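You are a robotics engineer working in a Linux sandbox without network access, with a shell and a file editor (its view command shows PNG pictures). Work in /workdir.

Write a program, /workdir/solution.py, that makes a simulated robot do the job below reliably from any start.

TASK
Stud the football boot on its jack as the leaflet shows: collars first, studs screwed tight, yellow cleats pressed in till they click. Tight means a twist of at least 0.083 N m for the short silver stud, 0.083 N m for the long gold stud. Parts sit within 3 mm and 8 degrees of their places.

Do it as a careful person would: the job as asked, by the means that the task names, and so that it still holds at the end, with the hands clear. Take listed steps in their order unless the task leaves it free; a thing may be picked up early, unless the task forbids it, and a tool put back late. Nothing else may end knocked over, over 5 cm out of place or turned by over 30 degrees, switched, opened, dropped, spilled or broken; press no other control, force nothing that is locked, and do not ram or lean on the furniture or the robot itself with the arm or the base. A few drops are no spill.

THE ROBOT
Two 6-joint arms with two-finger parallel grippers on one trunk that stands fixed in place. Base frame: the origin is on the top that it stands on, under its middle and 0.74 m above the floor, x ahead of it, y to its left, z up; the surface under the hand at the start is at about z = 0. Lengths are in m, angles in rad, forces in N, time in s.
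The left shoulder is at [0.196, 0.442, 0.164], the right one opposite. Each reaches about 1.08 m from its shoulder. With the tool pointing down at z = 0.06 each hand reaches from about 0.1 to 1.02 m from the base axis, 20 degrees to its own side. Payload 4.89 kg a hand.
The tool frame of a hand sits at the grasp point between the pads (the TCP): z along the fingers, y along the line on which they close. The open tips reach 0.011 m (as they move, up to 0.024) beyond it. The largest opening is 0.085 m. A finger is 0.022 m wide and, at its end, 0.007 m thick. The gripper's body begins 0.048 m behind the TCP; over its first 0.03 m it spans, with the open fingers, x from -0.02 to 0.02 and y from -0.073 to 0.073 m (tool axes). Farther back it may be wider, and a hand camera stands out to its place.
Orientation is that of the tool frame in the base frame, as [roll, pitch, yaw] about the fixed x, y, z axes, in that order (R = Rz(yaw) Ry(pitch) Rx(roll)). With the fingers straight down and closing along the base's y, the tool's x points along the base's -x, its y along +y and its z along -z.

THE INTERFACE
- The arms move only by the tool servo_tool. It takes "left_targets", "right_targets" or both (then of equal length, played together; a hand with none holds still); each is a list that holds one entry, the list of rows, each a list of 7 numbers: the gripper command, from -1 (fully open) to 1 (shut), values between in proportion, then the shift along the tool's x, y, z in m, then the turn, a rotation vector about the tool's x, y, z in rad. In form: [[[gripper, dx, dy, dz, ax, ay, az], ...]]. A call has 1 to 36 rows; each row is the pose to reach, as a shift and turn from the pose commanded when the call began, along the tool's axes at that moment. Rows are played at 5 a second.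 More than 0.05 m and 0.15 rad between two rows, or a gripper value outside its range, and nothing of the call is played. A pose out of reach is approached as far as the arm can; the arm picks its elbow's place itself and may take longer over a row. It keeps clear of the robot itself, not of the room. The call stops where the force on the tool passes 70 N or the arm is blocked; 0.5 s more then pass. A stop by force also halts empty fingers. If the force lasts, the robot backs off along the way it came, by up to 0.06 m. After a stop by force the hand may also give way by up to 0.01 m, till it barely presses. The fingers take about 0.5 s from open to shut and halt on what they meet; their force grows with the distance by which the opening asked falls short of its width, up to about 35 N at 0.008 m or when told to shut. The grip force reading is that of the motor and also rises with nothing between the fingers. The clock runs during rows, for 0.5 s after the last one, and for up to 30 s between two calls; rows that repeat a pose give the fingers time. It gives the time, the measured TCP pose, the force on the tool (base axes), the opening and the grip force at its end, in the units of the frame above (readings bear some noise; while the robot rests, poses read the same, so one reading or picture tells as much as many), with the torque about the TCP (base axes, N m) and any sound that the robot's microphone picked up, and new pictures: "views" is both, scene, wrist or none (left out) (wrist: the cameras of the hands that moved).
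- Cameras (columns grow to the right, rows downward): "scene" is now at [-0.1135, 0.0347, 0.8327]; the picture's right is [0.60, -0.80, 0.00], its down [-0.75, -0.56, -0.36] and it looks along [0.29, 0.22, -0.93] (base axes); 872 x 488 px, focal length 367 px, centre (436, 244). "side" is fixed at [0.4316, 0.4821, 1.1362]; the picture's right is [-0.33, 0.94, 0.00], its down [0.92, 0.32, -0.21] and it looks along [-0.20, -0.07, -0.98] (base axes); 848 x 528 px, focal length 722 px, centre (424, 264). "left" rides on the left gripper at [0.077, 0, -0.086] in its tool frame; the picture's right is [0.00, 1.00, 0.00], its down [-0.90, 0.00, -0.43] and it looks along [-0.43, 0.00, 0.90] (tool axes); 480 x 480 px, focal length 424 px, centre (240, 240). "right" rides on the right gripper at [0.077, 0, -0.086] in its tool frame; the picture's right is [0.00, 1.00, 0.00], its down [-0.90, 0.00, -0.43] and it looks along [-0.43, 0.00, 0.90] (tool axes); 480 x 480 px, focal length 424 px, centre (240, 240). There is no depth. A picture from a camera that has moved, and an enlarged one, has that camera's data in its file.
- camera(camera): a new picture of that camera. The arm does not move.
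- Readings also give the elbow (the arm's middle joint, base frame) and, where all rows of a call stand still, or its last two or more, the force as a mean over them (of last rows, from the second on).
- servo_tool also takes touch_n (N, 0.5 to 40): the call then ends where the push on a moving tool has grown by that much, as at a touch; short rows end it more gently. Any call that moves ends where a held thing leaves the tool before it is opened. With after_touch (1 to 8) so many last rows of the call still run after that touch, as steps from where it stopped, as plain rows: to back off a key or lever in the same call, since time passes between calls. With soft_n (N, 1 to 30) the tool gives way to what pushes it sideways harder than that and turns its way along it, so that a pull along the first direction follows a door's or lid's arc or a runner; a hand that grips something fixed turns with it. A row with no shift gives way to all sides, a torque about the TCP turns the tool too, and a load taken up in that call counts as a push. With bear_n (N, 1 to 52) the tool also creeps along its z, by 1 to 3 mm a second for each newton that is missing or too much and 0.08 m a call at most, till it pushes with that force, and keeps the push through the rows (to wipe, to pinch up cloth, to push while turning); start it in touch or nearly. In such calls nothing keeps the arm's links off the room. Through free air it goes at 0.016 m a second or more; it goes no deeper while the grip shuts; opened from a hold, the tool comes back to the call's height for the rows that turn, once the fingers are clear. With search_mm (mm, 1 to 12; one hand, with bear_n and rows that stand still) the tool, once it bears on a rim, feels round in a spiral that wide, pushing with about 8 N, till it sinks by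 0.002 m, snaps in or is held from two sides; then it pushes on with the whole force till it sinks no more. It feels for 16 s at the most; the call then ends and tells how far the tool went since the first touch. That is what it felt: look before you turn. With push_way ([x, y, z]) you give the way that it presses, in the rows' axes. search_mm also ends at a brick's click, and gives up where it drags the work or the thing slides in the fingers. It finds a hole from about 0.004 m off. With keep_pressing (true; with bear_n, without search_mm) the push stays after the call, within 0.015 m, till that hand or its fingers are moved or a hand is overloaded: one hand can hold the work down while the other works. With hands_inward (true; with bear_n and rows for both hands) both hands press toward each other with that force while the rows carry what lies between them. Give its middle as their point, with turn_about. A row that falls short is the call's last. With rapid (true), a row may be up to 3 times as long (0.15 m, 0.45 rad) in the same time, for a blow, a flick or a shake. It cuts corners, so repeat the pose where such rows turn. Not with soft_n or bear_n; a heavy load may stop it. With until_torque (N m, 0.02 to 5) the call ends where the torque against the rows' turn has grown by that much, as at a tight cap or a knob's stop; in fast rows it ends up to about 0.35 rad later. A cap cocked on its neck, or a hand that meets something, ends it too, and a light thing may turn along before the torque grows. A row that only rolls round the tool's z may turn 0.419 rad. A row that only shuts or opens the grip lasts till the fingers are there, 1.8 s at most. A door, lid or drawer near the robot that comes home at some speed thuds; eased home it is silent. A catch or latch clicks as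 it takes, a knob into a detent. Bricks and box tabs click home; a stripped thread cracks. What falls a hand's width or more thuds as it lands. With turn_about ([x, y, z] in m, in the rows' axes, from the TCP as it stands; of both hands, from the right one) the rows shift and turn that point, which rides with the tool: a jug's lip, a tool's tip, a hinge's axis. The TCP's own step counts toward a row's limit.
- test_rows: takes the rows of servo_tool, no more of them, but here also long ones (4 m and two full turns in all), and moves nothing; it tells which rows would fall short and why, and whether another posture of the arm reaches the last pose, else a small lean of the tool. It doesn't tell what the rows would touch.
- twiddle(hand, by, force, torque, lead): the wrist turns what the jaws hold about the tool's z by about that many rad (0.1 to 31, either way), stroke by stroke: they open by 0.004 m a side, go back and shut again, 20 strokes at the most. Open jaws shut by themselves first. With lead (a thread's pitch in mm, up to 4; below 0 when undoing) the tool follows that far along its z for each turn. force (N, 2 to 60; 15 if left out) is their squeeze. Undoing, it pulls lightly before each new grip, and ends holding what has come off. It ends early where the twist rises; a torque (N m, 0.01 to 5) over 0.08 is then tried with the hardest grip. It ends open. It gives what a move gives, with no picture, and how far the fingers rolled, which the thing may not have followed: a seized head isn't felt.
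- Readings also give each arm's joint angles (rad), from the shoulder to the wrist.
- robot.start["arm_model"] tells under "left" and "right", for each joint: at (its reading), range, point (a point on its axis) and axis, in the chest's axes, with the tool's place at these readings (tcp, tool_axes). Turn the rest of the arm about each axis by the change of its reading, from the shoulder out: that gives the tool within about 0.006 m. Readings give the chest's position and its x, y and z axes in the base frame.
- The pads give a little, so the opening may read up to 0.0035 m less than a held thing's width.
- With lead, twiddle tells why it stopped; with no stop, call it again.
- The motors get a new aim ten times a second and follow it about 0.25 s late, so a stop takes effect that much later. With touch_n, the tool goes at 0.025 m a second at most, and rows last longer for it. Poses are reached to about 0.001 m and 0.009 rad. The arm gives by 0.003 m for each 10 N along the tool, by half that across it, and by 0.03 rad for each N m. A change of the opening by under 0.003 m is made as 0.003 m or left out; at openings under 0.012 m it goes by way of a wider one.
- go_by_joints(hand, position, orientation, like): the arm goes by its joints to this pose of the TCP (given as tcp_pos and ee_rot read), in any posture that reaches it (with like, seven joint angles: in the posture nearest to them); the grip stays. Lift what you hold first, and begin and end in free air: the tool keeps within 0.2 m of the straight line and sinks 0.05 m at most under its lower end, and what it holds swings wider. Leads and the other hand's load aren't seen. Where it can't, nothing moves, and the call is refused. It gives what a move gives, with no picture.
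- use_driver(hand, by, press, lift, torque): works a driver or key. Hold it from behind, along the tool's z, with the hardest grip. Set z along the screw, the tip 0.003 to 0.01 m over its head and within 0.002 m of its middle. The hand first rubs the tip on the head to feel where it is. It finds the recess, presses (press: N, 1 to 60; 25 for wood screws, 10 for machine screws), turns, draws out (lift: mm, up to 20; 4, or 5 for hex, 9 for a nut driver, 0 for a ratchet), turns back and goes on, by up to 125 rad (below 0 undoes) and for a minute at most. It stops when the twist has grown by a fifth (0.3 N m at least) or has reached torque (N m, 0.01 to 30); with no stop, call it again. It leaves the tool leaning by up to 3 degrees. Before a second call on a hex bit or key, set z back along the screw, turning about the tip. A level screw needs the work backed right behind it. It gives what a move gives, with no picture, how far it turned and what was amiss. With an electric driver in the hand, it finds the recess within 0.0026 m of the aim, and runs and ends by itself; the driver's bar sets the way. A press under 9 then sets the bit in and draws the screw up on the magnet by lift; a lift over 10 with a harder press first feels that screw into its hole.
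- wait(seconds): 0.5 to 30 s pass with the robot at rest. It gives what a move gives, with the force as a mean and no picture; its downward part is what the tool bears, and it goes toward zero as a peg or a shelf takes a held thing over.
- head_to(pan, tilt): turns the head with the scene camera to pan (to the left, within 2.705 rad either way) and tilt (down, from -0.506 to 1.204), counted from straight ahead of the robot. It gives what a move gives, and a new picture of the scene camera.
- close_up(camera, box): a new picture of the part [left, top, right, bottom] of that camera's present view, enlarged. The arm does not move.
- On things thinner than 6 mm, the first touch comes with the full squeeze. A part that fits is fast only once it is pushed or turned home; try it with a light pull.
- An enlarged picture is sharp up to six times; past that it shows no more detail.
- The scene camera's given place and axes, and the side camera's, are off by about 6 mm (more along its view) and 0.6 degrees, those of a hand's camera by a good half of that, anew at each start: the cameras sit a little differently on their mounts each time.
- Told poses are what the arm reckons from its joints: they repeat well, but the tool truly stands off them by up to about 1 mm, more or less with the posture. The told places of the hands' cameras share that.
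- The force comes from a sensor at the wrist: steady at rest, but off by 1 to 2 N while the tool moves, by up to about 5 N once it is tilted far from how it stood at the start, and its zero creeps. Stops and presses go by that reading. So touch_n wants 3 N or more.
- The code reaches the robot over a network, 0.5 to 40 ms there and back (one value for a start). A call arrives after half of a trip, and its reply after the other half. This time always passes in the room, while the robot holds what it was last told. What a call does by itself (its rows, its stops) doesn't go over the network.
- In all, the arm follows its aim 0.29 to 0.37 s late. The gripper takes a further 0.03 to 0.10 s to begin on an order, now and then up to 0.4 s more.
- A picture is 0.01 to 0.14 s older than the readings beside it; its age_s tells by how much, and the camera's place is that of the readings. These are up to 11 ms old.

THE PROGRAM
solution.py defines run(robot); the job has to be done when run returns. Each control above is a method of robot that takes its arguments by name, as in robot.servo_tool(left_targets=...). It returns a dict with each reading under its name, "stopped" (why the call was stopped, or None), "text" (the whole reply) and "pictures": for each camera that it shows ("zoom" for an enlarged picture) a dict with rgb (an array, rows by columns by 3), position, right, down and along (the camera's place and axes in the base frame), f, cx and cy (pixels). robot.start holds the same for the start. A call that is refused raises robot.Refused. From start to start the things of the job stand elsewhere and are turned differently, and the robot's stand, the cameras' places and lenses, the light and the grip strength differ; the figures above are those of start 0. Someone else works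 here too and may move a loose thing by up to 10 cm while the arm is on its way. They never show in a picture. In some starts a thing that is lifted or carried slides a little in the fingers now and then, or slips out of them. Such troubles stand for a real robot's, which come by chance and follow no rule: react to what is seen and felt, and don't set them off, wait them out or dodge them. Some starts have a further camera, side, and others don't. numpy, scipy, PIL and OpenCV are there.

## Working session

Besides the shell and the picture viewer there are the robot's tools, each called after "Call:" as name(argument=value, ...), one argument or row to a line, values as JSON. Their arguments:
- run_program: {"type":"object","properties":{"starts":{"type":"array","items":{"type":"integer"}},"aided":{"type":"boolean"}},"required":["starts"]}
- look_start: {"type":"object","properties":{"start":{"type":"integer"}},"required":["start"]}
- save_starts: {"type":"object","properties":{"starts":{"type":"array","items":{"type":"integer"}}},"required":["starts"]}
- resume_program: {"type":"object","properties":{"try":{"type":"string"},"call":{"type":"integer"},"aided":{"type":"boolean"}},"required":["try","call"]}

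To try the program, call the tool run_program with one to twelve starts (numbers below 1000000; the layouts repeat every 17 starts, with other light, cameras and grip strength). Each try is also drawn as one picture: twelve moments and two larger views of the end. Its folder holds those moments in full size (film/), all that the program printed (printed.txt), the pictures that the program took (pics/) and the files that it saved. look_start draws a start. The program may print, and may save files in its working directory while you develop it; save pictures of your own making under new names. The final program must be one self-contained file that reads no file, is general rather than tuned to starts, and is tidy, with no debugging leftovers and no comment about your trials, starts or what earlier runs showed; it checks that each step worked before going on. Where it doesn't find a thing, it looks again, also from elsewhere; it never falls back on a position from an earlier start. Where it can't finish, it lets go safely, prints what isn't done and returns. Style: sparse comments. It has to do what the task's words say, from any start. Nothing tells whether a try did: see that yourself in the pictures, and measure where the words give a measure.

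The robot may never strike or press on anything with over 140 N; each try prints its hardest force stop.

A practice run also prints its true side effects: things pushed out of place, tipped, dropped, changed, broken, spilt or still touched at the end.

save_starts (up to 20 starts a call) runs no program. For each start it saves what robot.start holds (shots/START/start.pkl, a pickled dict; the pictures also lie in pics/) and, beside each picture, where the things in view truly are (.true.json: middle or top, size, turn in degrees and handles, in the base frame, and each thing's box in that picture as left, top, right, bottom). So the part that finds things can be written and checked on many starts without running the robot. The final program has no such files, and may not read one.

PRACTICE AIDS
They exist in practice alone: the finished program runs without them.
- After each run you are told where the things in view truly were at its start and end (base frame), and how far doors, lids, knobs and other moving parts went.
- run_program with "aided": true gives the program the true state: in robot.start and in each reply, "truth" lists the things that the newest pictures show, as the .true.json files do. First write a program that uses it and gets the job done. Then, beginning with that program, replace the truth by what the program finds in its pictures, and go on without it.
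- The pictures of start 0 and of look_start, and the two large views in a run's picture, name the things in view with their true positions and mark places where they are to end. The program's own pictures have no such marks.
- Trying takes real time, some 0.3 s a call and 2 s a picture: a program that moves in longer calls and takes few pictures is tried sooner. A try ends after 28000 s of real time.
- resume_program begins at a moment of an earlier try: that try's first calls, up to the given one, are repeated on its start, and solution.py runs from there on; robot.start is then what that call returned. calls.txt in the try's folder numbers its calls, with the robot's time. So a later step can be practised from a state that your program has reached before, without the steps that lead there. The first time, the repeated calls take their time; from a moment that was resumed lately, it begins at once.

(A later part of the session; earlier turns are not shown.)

```bash
cd /workdir; mkdir -p my; python3 - <<'E'
import pickle,cv2,numpy as np
ims=[]
for i in range(17):
    s=pickle.load(open(f'shots/{i}/start.pkl','rb'))
    im=s['pictures']['scene']['rgb'][:,:,::-1].copy()
    cv2.putText(im,str(i),(10,40),0,1.3,(0,255,255),3)
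    ims.append(im)
ims.append(np.zeros_like(ims[0]))
for k in range(3):
    g=ims[k*6:k*6+6]
    cv2.imwrite(f'my/scenes{k}.png',np.vstack([np.hstack(g[j*2:j*2+2]) for j in range(3)]))
E
```

```text
(no output)
```

View /workdir/my/scenes0.png

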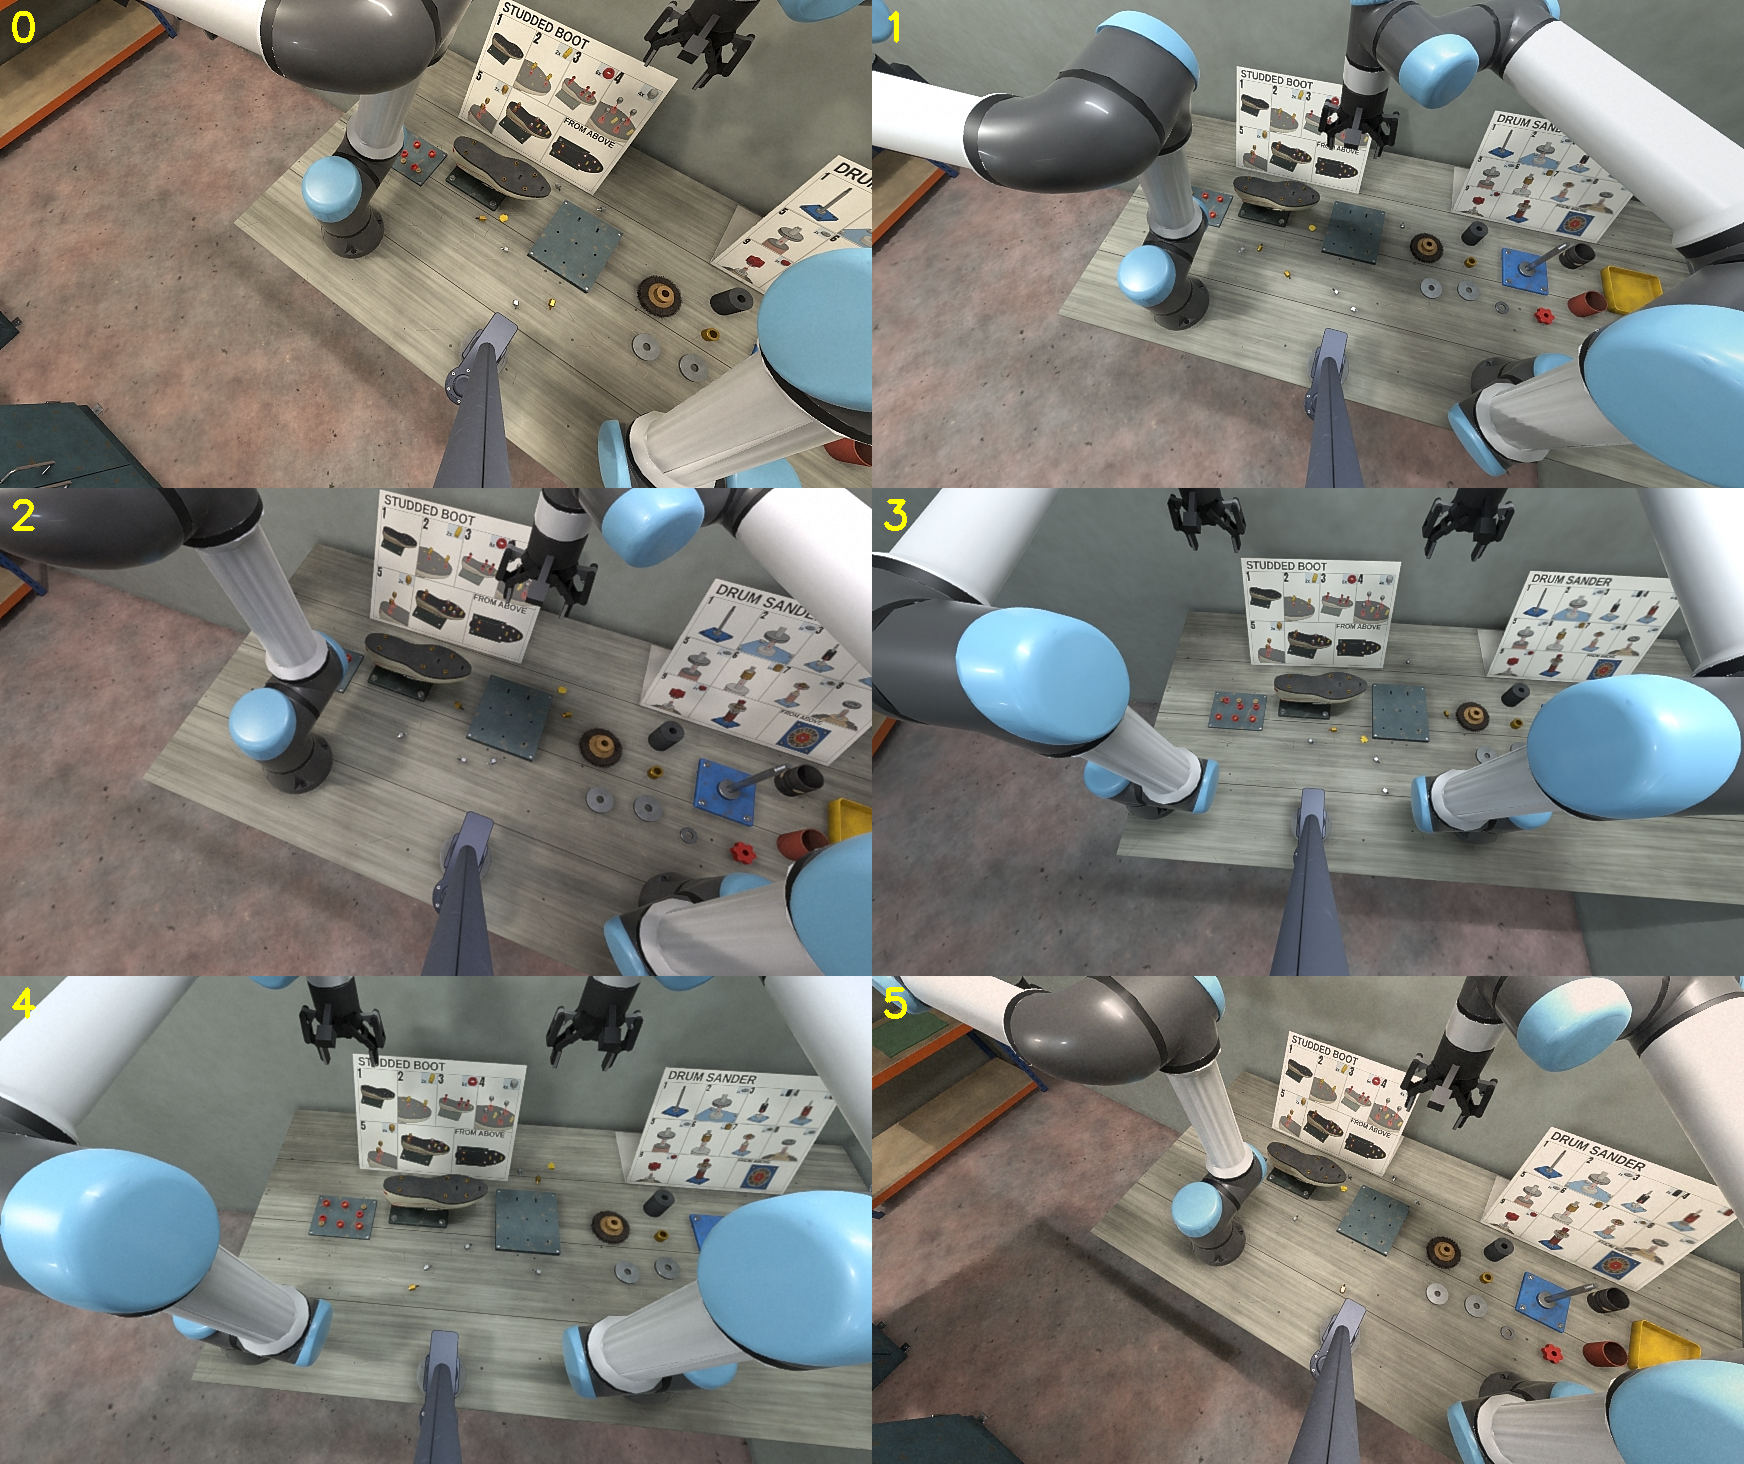

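View /workdir/my/scenes1.png

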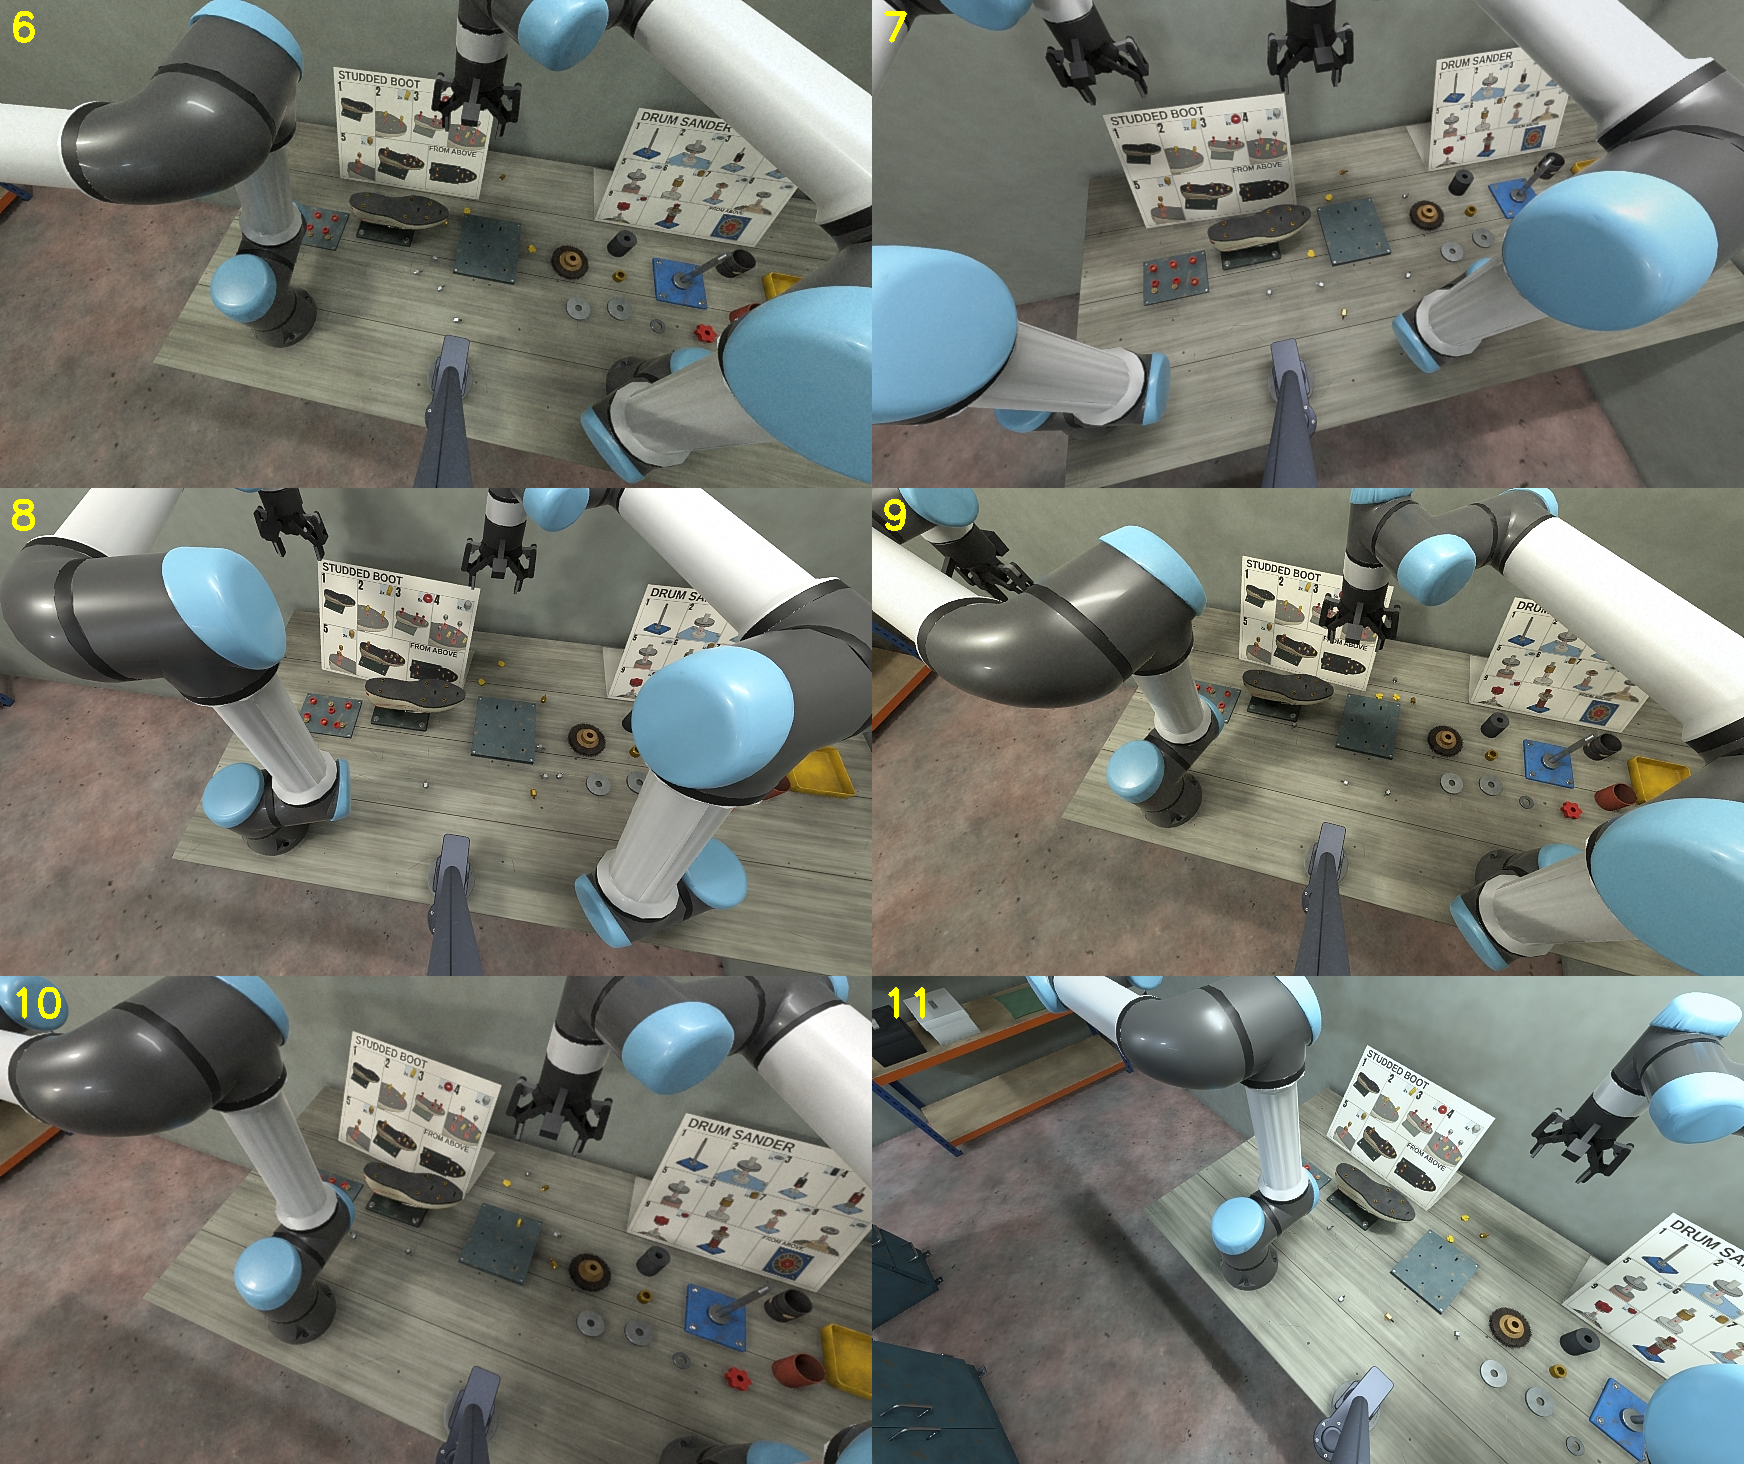

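View /workdir/my/scenes2.png

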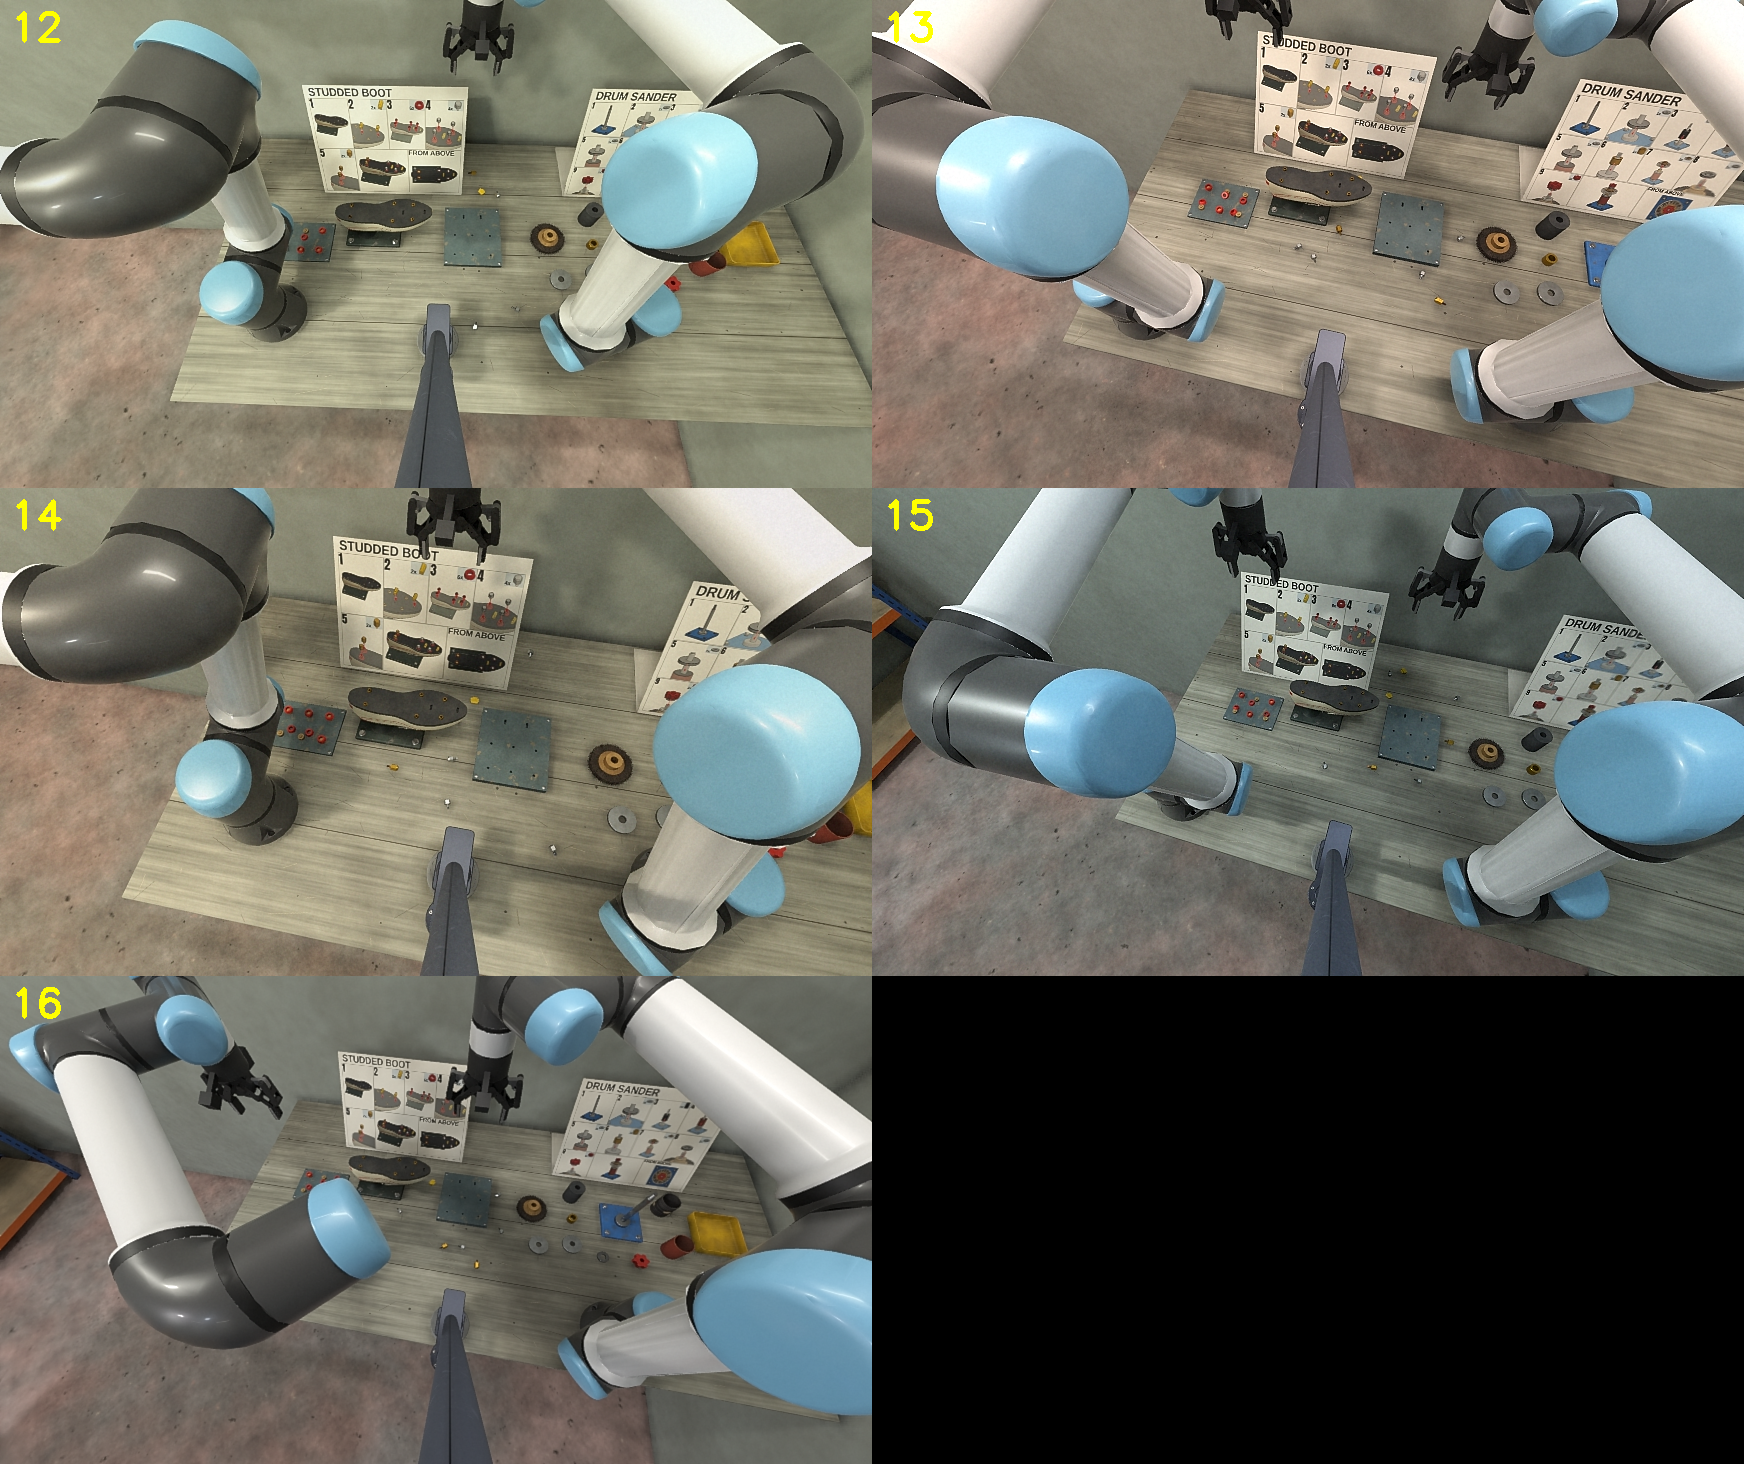

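```bash
cd /workdir; cat > solution.py <<'E'
import numpy as np, os, sys
def run(robot):
    print(os.getcwd(), os.listdir('.'), os.path.exists('/workdir/shots'), sys.version)
    print([m for m in dir(robot) if not m.startswith('_')])
    print(robot.start.get('truth'))
    r=robot.close_up(camera='scene', box=[360,60,545,190]); print(r['text']); print({k:(v.shape if k=='rgb' else v) for k,v in r['pictures']['zoom'].items()})
    for b in [[365,65,455,175],[440,65,535,175],[365,130,450,205],[440,130,535,215],[370,180,500,250],[490,190,580,280],[290,200,380,275]]:
        r=robot.close_up(camera='scene', box=[b[0]-10,b[1],b[2],b[3]]); print({k:(v.shape if k=='rgb' else v) for k,v in r['pictures']['zoom'].items()})
E
```

```text
(no output)
```

Call:
run_program(
  starts=[4],
  aided=true,
)

```text
start 4: the program ran to its end; ended at 0 s after 8 calls; force stops 0; side effects: none; picture: runs/002_start4/film.png
truly, at the start (base frame, m): red stud collar middle [0.335, 0.24, 0.02], turned -90.0 degrees; red stud collar middle [0.336, 0.29, 0.02], turned -86.0 degrees; red stud collar middle [0.351, 0.34, 0.015], turned -85.0 degrees; red stud collar middle [0.372, 0.247, 0.012], turned -107.0 degrees; red stud collar middle [0.395, 0.29, 0.02], turned -90.0 degrees; red stud collar middle [0.395, 0.34, 0.02], turned -90.0 degrees; short silver stud middle [0.256, -0.21, 0.006], turned 65.0 degrees; short silver stud middle [0.243, 0.053, 0.006], turned -64.0 degrees; short silver stud middle [0.308, -0.042, 0.006], turned -49.0 degrees; short silver stud middle [0.551, -0.177, 0.006], turned -169.0 degrees; long gold stud middle [0.19, 0.082, 0.006], turned 112.0 degrees; long gold stud middle [0.53, -0.226, 0.006], turned -8.0 degrees; yellow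 cleat middle [0.584, -0.267, 0.004], turned -77.0 degrees; yellow cleat middle [0.471, -0.033, 0.004], turned 162.0 degrees; leaflet middle [0.619, 0.067, 0.133], turned -91.0 degrees; small brush wheel middle [0.395, -0.405, 0.017], turned -90.0 degrees
truly, at the end (base frame, m): red stud collar middle [0.335, 0.24, 0.02], turned -90.0 degrees; red stud collar middle [0.336, 0.29, 0.02], turned -86.0 degrees; red stud collar middle [0.351, 0.34, 0.015], turned -85.0 degrees; red stud collar middle [0.372, 0.247, 0.012], turned -107.0 degrees; red stud collar middle [0.395, 0.29, 0.02], turned -90.0 degrees; red stud collar middle [0.395, 0.34, 0.02], turned -90.0 degrees; short silver stud middle [0.256, -0.21, 0.006], turned 65.0 degrees; short silver stud middle [0.243, 0.053, 0.006], turned -64.0 degrees; short silver stud middle [0.308, -0.042, 0.006], turned -49.0 degrees; short silver stud middle [0.551, -0.177, 0.006], turned -169.0 degrees; long gold stud middle [0.19, 0.082, 0.006], turned 112.0 degrees; long gold stud middle [0.53, -0.226, 0.006], turned -8.0 degrees; yellow cleat middle [0.584, -0.267, 0.004], turned -77.0 degrees; yellow cleat middle [0.471, -0.033, 0.004], turned 162.0 degrees; leaflet middle [0.619, 0.067, 0.133], turned -91.0 degrees; small brush wheel middle [0.395, -0.405, 0.017], turned -90.0 degrees
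, 'size': [0.008, 0.02, 0.018], 'yaw': 162.0, 'tilt': 91, 'foot_top_z': [0.0, 0.009]}, {'name': 'leaflet', 'centre': [0.619, 0.067, 0.133], 'size': [0.42, 0.193, 0.265], 'yaw': -91.0, 'tilt': 0, 'foot_top_z': [0.0, 0.265]}, {'name': 'small brush wheel', 'centre': [0.395, -0.405, 0.017], 'size': [0.098, 0.098, 0.034], 'yaw': -90.0, 'tilt': 0, 'foot_top_z': [0.0, 0.034]}]
3.75 times; it has an f, cx and cy of its own
{'position': array([-0.0917,  0.0052,  0.8413]), 'right': array([ 0.0767, -0.9971,  0.    ]), 'down': array([-0.8715, -0.0671, -0.4859]), 'along': array([ 0.4844,  0.0373, -0.874 ]), 'f': 1355.7, 'cx': 374.1, 'cy': 690.7, 'age_s': 0.032, 'rgb': (488, 872, 3)}
{'position': array([-0.0917,  0.0052,  0.8413]), 'right': array([ 0.0767, -0.9971,  0.    ]), 'down': array([-0.8715, -0.0671, -0.4859]), 'along': array([ 0.4844,  0.0373, -0.874 ]), 'f': 1602.2, 'cx': 573.5, 'cy': 794.1, 'age_s': 0.039, 'rgb': (488, 872, 3)}
{'position': array([-0.0917,  0.0052,  0.8413]), 'right': array([ 0.0767, -0.9971,  0.    ]), 'down': array([-0.8715, -0.0671, -0.4859]), 'along': array([ 0.4844,  0.0373, -0.874 ]), 'f': 1602.2, 'cx': 229.7, 'cy': 794.1, 'age_s': 0.046, 'rgb': (488, 872, 3)}
{'position': array([-0.0917,  0.0052,  0.8413]), 'right': array([ 0.0767, -0.9971,  0.    ]), 'down': array([-0.8715, -0.0671, -0.4859]), 'along': array([ 0.4844,  0.0373, -0.874 ]), 'f': 2349.9, 'cx': 654.0, 'cy': 741.8, 'age_s': 0.029, 'rgb': (488, 872, 3)}
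{'position': array([-0.0917,  0.0052,  0.8413]), 'right': array([ 0.0767, -0.9971,  0.    ]), 'down': array([-0.8715, -0.0671, -0.4859]), 'along': array([ 0.4844,  0.0373, -0.874 ]), 'f': 2073.4, 'cx': 169.0, 'cy': 654.5, 'age_s': 0.035, 'rgb': (488, 872, 3)}
{'position': array([-0.0917,  0.0052,  0.8413]), 'right': array([ 0.0767, -0.9971,  0.    ]), 'down': array([-0.8715, -0.0671, -0.4859]), 'along': array([ 0.4844,  0.0373, -0.874 ]), 'f': 2249.4, 'cx': 473.4, 'cy': 424.6, 'age_s': 0.042, 'rgb': (488, 872, 3)}
{'position': array([-0.0917,  0.0052,  0.8413]), 'right': array([ 0.0767, -0.9971,  0.    ]), 'down': array([-0.8715, -0.0671, -0.4859]), 'along': array([ 0.4844,  0.0373, -0.874 ]), 'f': 1958.2, 'cx': -73.7, 'cy': 292.8, 'age_s': 0.048, 'rgb': (488, 872, 3)}
{'position': array([-0.0917,  0.0052,  0.8413]), 'right': array([ 0.0767, -0.9971,  0.    ]), 'down': array([-0.8715, -0.0671, -0.4859]), 'along': array([ 0.4844,  0.0373, -0.874 ]), 'f': 2349.9, 'cx': 1125.7, 'cy': 286.3, 'age_s': 0.031, 'rgb': (488, 872, 3)}
```

```bash
cd /workdir; ls -R runs/002_start4; head -c 1500 runs/002_start4/printed.txt; cat runs/002_start4/calls.txt
```

```text
runs/002_start4:
calls.txt
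film
film.png
pics
printed.txt
solution.py

runs/002_start4/film:
00_0s.png
01_0s.png
02_0s.png
03_0s.png
04_0s.png
05_0s.png
06_0s.png
07_0s.png
08_0s.png
09_0s.png
10_0s.png
11_0s.png

runs/002_start4/pics:
000_left.json
000_left.png
000_right.json
000_right.png
000_scene.json
000_scene.png
000_side.json
000_side.png
001_zoom.json
001_zoom.png
002_zoom.json
002_zoom.png
003_zoom.json
003_zoom.png
004_zoom.json
004_zoom.png
005_zoom.json
005_zoom.png
006_zoom.json
006_zoom.png
007_zoom.json
007_zoom.png
008_zoom.json
008_zoom.png
/workdir/runs/002_start4 ['.link', 'solution.py', 'printed.txt', 'pics'] True 3.13.15 (main, Aug  5 2026, 12:25:43) [GCC 15.3.0]
['Refused', 'start']
[{'name': 'red stud collar', 'centre': [0.335, 0.24, 0.02], 'size': [0.02, 0.019, 0.007], 'yaw': -90.0, 'tilt': 0, 'foot_top_z': [0.016, 0.023]}, {'name': 'red stud collar', 'centre': [0.336, 0.29, 0.02], 'size': [0.02, 0.019, 0.007], 'yaw': -86.0, 'tilt': 0, 'foot_top_z': [0.016, 0.023]}, {'name': 'red stud collar', 'centre': [0.351, 0.34, 0.015], 'size': [0.02, 0.019, 0.007], 'yaw': -85.0, 'tilt': 26, 'foot_top_z': [0.008, 0.023]}, {'name': 'red stud collar', 'centre': [0.372, 0.247, 0.012], 'size': [0.02, 0.019, 0.007], 'yaw': -107.0, 'tilt': 0, 'foot_top_z': [0.008, 0.015]}, {'name': 'red stud collar', 'centre': [0.395, 0.29, 0.02], 'size': [0.02, 0.019, 0.007], 'yaw': -90.0, 'tilt': 0, 'foot_top_z': [0.016, 0.023]}, {'name': 'red stud collar', 'centre': [0.395, 0.34, 0.02], 'size': [0.02, 0.019, 0.007], 'yaw': -90.0, 'tilt': 0, 'foot_top_z': [0.016, 0.023]}, {'name': 'short silver stud', 'centre': [0.256, -0.21, 0.006], 'size': [0.013, 0.015, 0.022], 'yaw': 65.0, 'tilt': 90, 'foot_top_z': [0.0, 0.013]}, {'name': 'short silver stud', 'centre': [0.243, 0.053, 0.006], 'size': [0.013, 0.015, 0.022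], 'yaw': -64.0, 'tilt': 90, 'foot_top_z': [0.0, 0.013]}, {'name': 'short silver stud', 'centre': [0.308, -0.042, 0.006], 'size': [0.013, 0.015, 0.022], 'yaw': -49.0, 'tilt': 90, 'foot_top_z': [0.0, 0.013]}, {'name': 'short silver stud1 0.1 s close_up
2 0.1 s close_up
3 0.2 s close_up
4 0.2 s close_up
5 0.2 s close_up
6 0.3 s close_up
7 0.3 s close_up
8 0.4 s close_up
```

View /workdir/runs/002_start4/film.png

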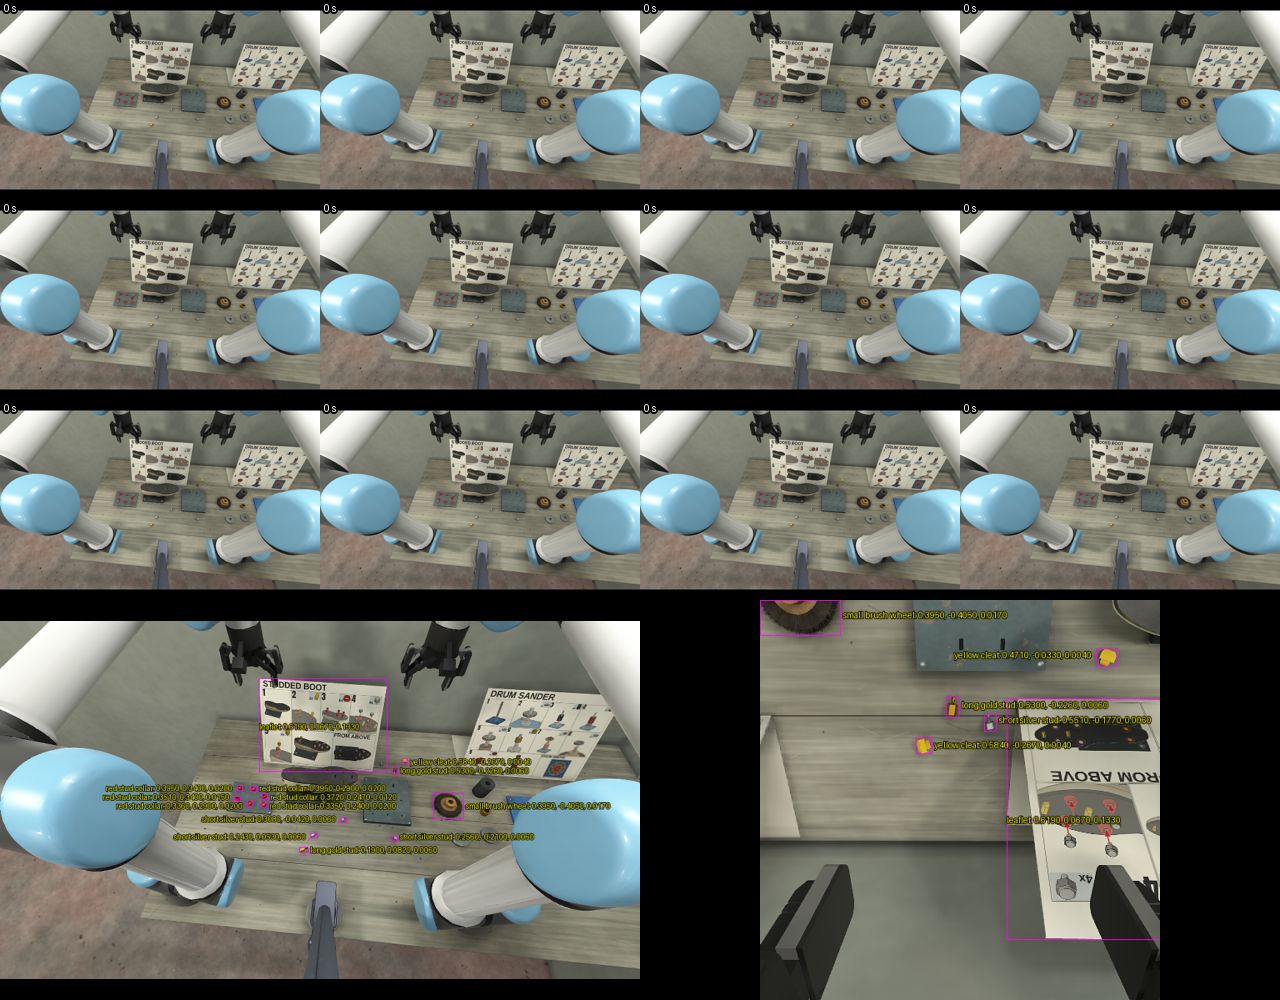

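```bash
cd /workdir; cat > mont.py <<'E'
import sys,cv2,numpy as np,os
def mont(files,out,cols,scale=1.0,label=True):
    ims=[cv2.imread(f) for f in files]
    h=max(i.shape[0] for i in ims);w=max(i.shape[1] for i in ims)
    g=[]
    for f,i in zip(files,ims):
        c=np.zeros((h,w,3),np.uint8);c[:i.shape[0],:i.shape[1]]=i
        c=cv2.resize(c,None,fx=scale,fy=scale,interpolation=cv2.INTER_AREA)
        if label: cv2.putText(c,os.path.basename(f)[:-4],(4,14),0,0.45,(0,255,255),1)
        g.append(c)
    while len(g)%cols: g.append(np.zeros_like(g[0]))
    cv2.imwrite(out,np.vstack([np.hstack(g[k:k+cols]) for k in range(0,len(g),cols)]))
if __name__=='__main__':
    mont(sys.argv[4:],sys.argv[1],int(sys.argv[2]),float(sys.argv[3]))
E
python3 mont.py my/a.png 2 1 runs/002_start4/pics/00[2-5]_zoom.png; python3 mont.py my/b.png 2 1 runs/002_start4/pics/00[1678]_zoom.png
```

```text
(no output)
```

View /workdir/my/a.png

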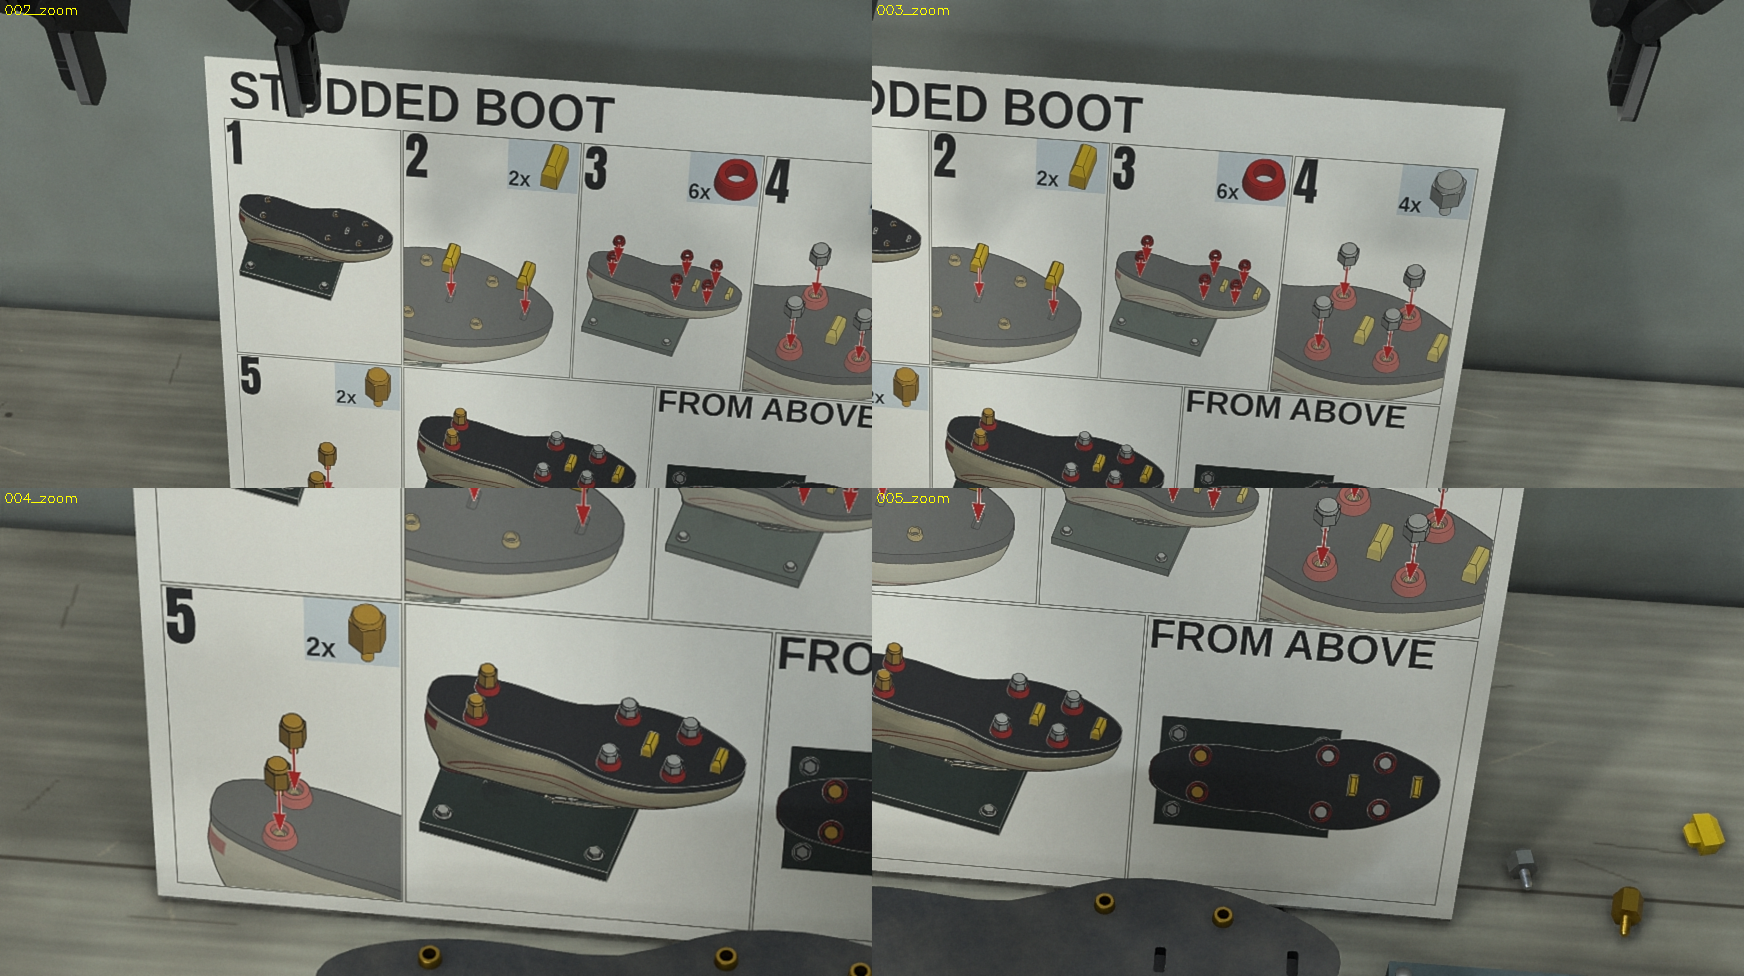

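View /workdir/my/b.png

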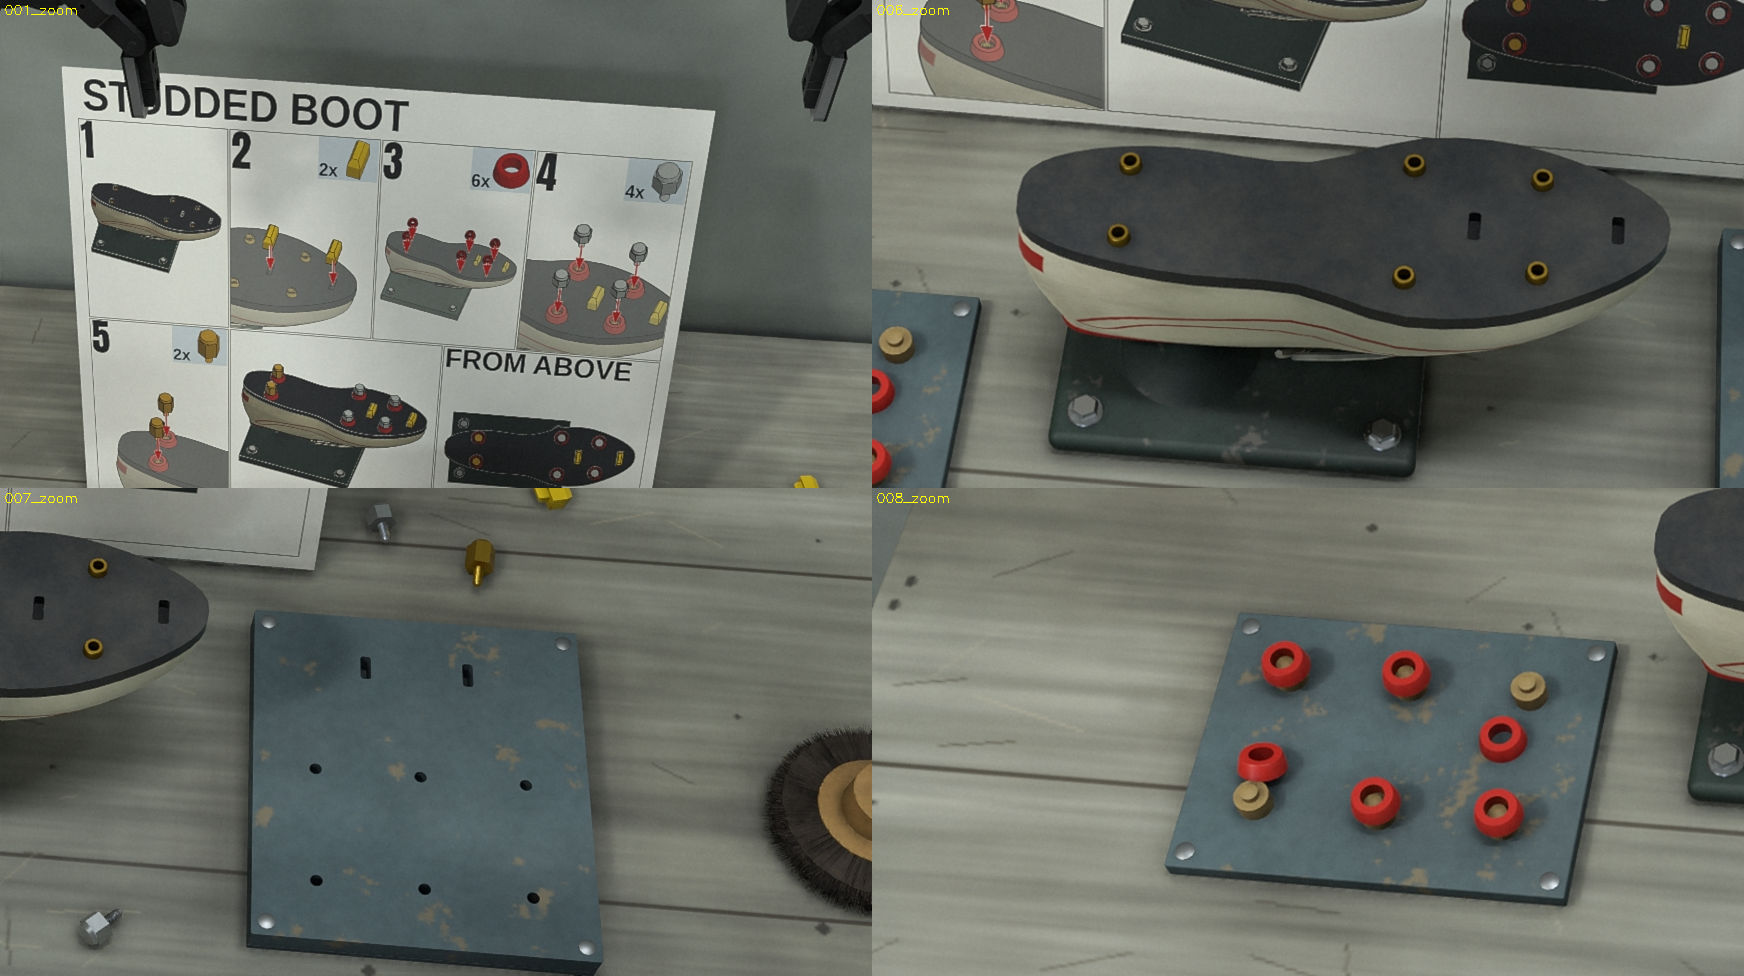

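```bash
cd /workdir; mkdir -p src; cat > src/base0.py <<'E'
import numpy as np, pickle
from scipy.spatial.transform import Rotation as Rot
np.set_printoptions(precision=4,suppress=True,linewidth=200)
def rpy(a): return Rot.from_euler('xyz',a).as_matrix()
def rv(v): return Rot.from_rotvec(np.asarray(v,float)).as_matrix()
def down(yaw=0.,tilt=0.):
    # tilt>0: camera up
    return rv([0,0,yaw])@np.diag([-1.,1,-1])@rv([0,tilt,0])
class B:
    def __init__(s,robot):
        s.robot=robot; s.r=robot.start; s.g={'left':-1,'right':-1}; s.log=[]
    def call(s,name,**k):
        r=getattr(s.robot,name)(**k)
        if 'left_tcp_pos' in r and 'right_tcp_pos' in r: s.r=r
        else: s.r={**s.r,**r}
        s.log.append((name,k,r))
        return r
    def pose(s,h): return np.array(s.r[h+'_tcp_pos']),rpy(s.r[h+'_ee_rot'])
    def rows(s,h,p,R,g,step=0.04,astep=0.12):
        p0,R0=s.pose(h)
        d=R0.T@(np.asarray(p)-p0); w=Rot.from_matrix(R0.T@R).as_rotvec()
        n=max(1,int(np.ceil(max(np.linalg.norm(d)/step,np.linalg.norm(w)/astep))))
        return [[g,*(d*(i+1)/n),*(w*(i+1)/n)] for i in range(n)]
    def move(s,h,p,R=None,g=None,step=0.04,hold=1,**k):
        if g is not None: s.g[h]=g
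        if R is None: R=s.pose(h)[1]
        while True:
            rows=s.rows(h,p,R,s.g[h],step)
            last=len(rows)+hold<=36
            rows=rows+[rows[-1]]*hold if last else rows[:30]
            r=s.call('servo_tool',**{h+'_targets':[[[float(x) for x in q] for q in rows]]},**(k if last else {}))
            if r['stopped']: print('stopped',r['stopped'])
            if last or r['stopped']: return r
    def grip(s,h,w):
        s.g[h]=float(np.clip(1-2*w/0.085,-1,1))
        return s.call('servo_tool',**{h+'_targets':[[[s.g[h],0,0,0,0,0,0]]]})
    def save(s,f='log.pkl'): pickle.dump((s.robot.start,s.log),open(f,'wb'))
E
cat > src/e1.py <<'E'
def run(robot):
    b=B(robot)
    h='right'
    r=b.move(h,[0.40,-0.18,0.2],down(),views='wrist'); print(r['text']); print(r.keys())
    for p,y,t in [([0.40,-0.18,0.10],0,0),([0.40,-0.18,0.10],1.5,0),([0.40,-0.18,0.10],-1.5,0),([0.40,-0.18,0.10],0,0.44),([0.256,-0.21,0.04],0,0),([0.256,-0.21,0.04],1.1,0)]:
        r=b.move(h,p,down(y,t),views='wrist'); print(b.pose(h)[0],r[h+'_ee_rot'],r[h+'_joint angles'],r['time'])
    b.call('close_up',camera=h,box=[160,260,320,420])
    b.move(h,[0.256,-0.21,0.25],down())
    for p,y,t in [([0.40,0.05,0.25],0,0),([0.40,-0.0,0.2],0,0),([0.40,0.1,0.2],0,0),([0.40,0.05,0.22],1.5,0)]:
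        r=b.move(h,p,down(y,t),views='wrist'); print(b.pose(h)[0],r[h+'_ee_rot'],r[h+'_joint angles'],r['time'])
    b.move(h,[0.35,-0.1,0.3],down(),views='both')
    b.grip(h,0.015)
    b.call('camera',camera=h)
    b.call('close_up',camera='scene',box=[380,0,620,170])
    b.move(h,[0.35,-0.1,0.3],down(1.57),views='both')
    b.call('close_up',camera='scene',box=[380,0,620,170])
    b.move('left',[0.35,0.2,0.36],rv([-1.3,0,0])@down(-1.57,0),views='both')
    b.move(h,[0.35,-0.1,0.3],down(0))
    b.call('camera',camera='left')
    b.save()
E
cat src/base0.py src/e1.py > solution.py
```

```text
(no output)
```

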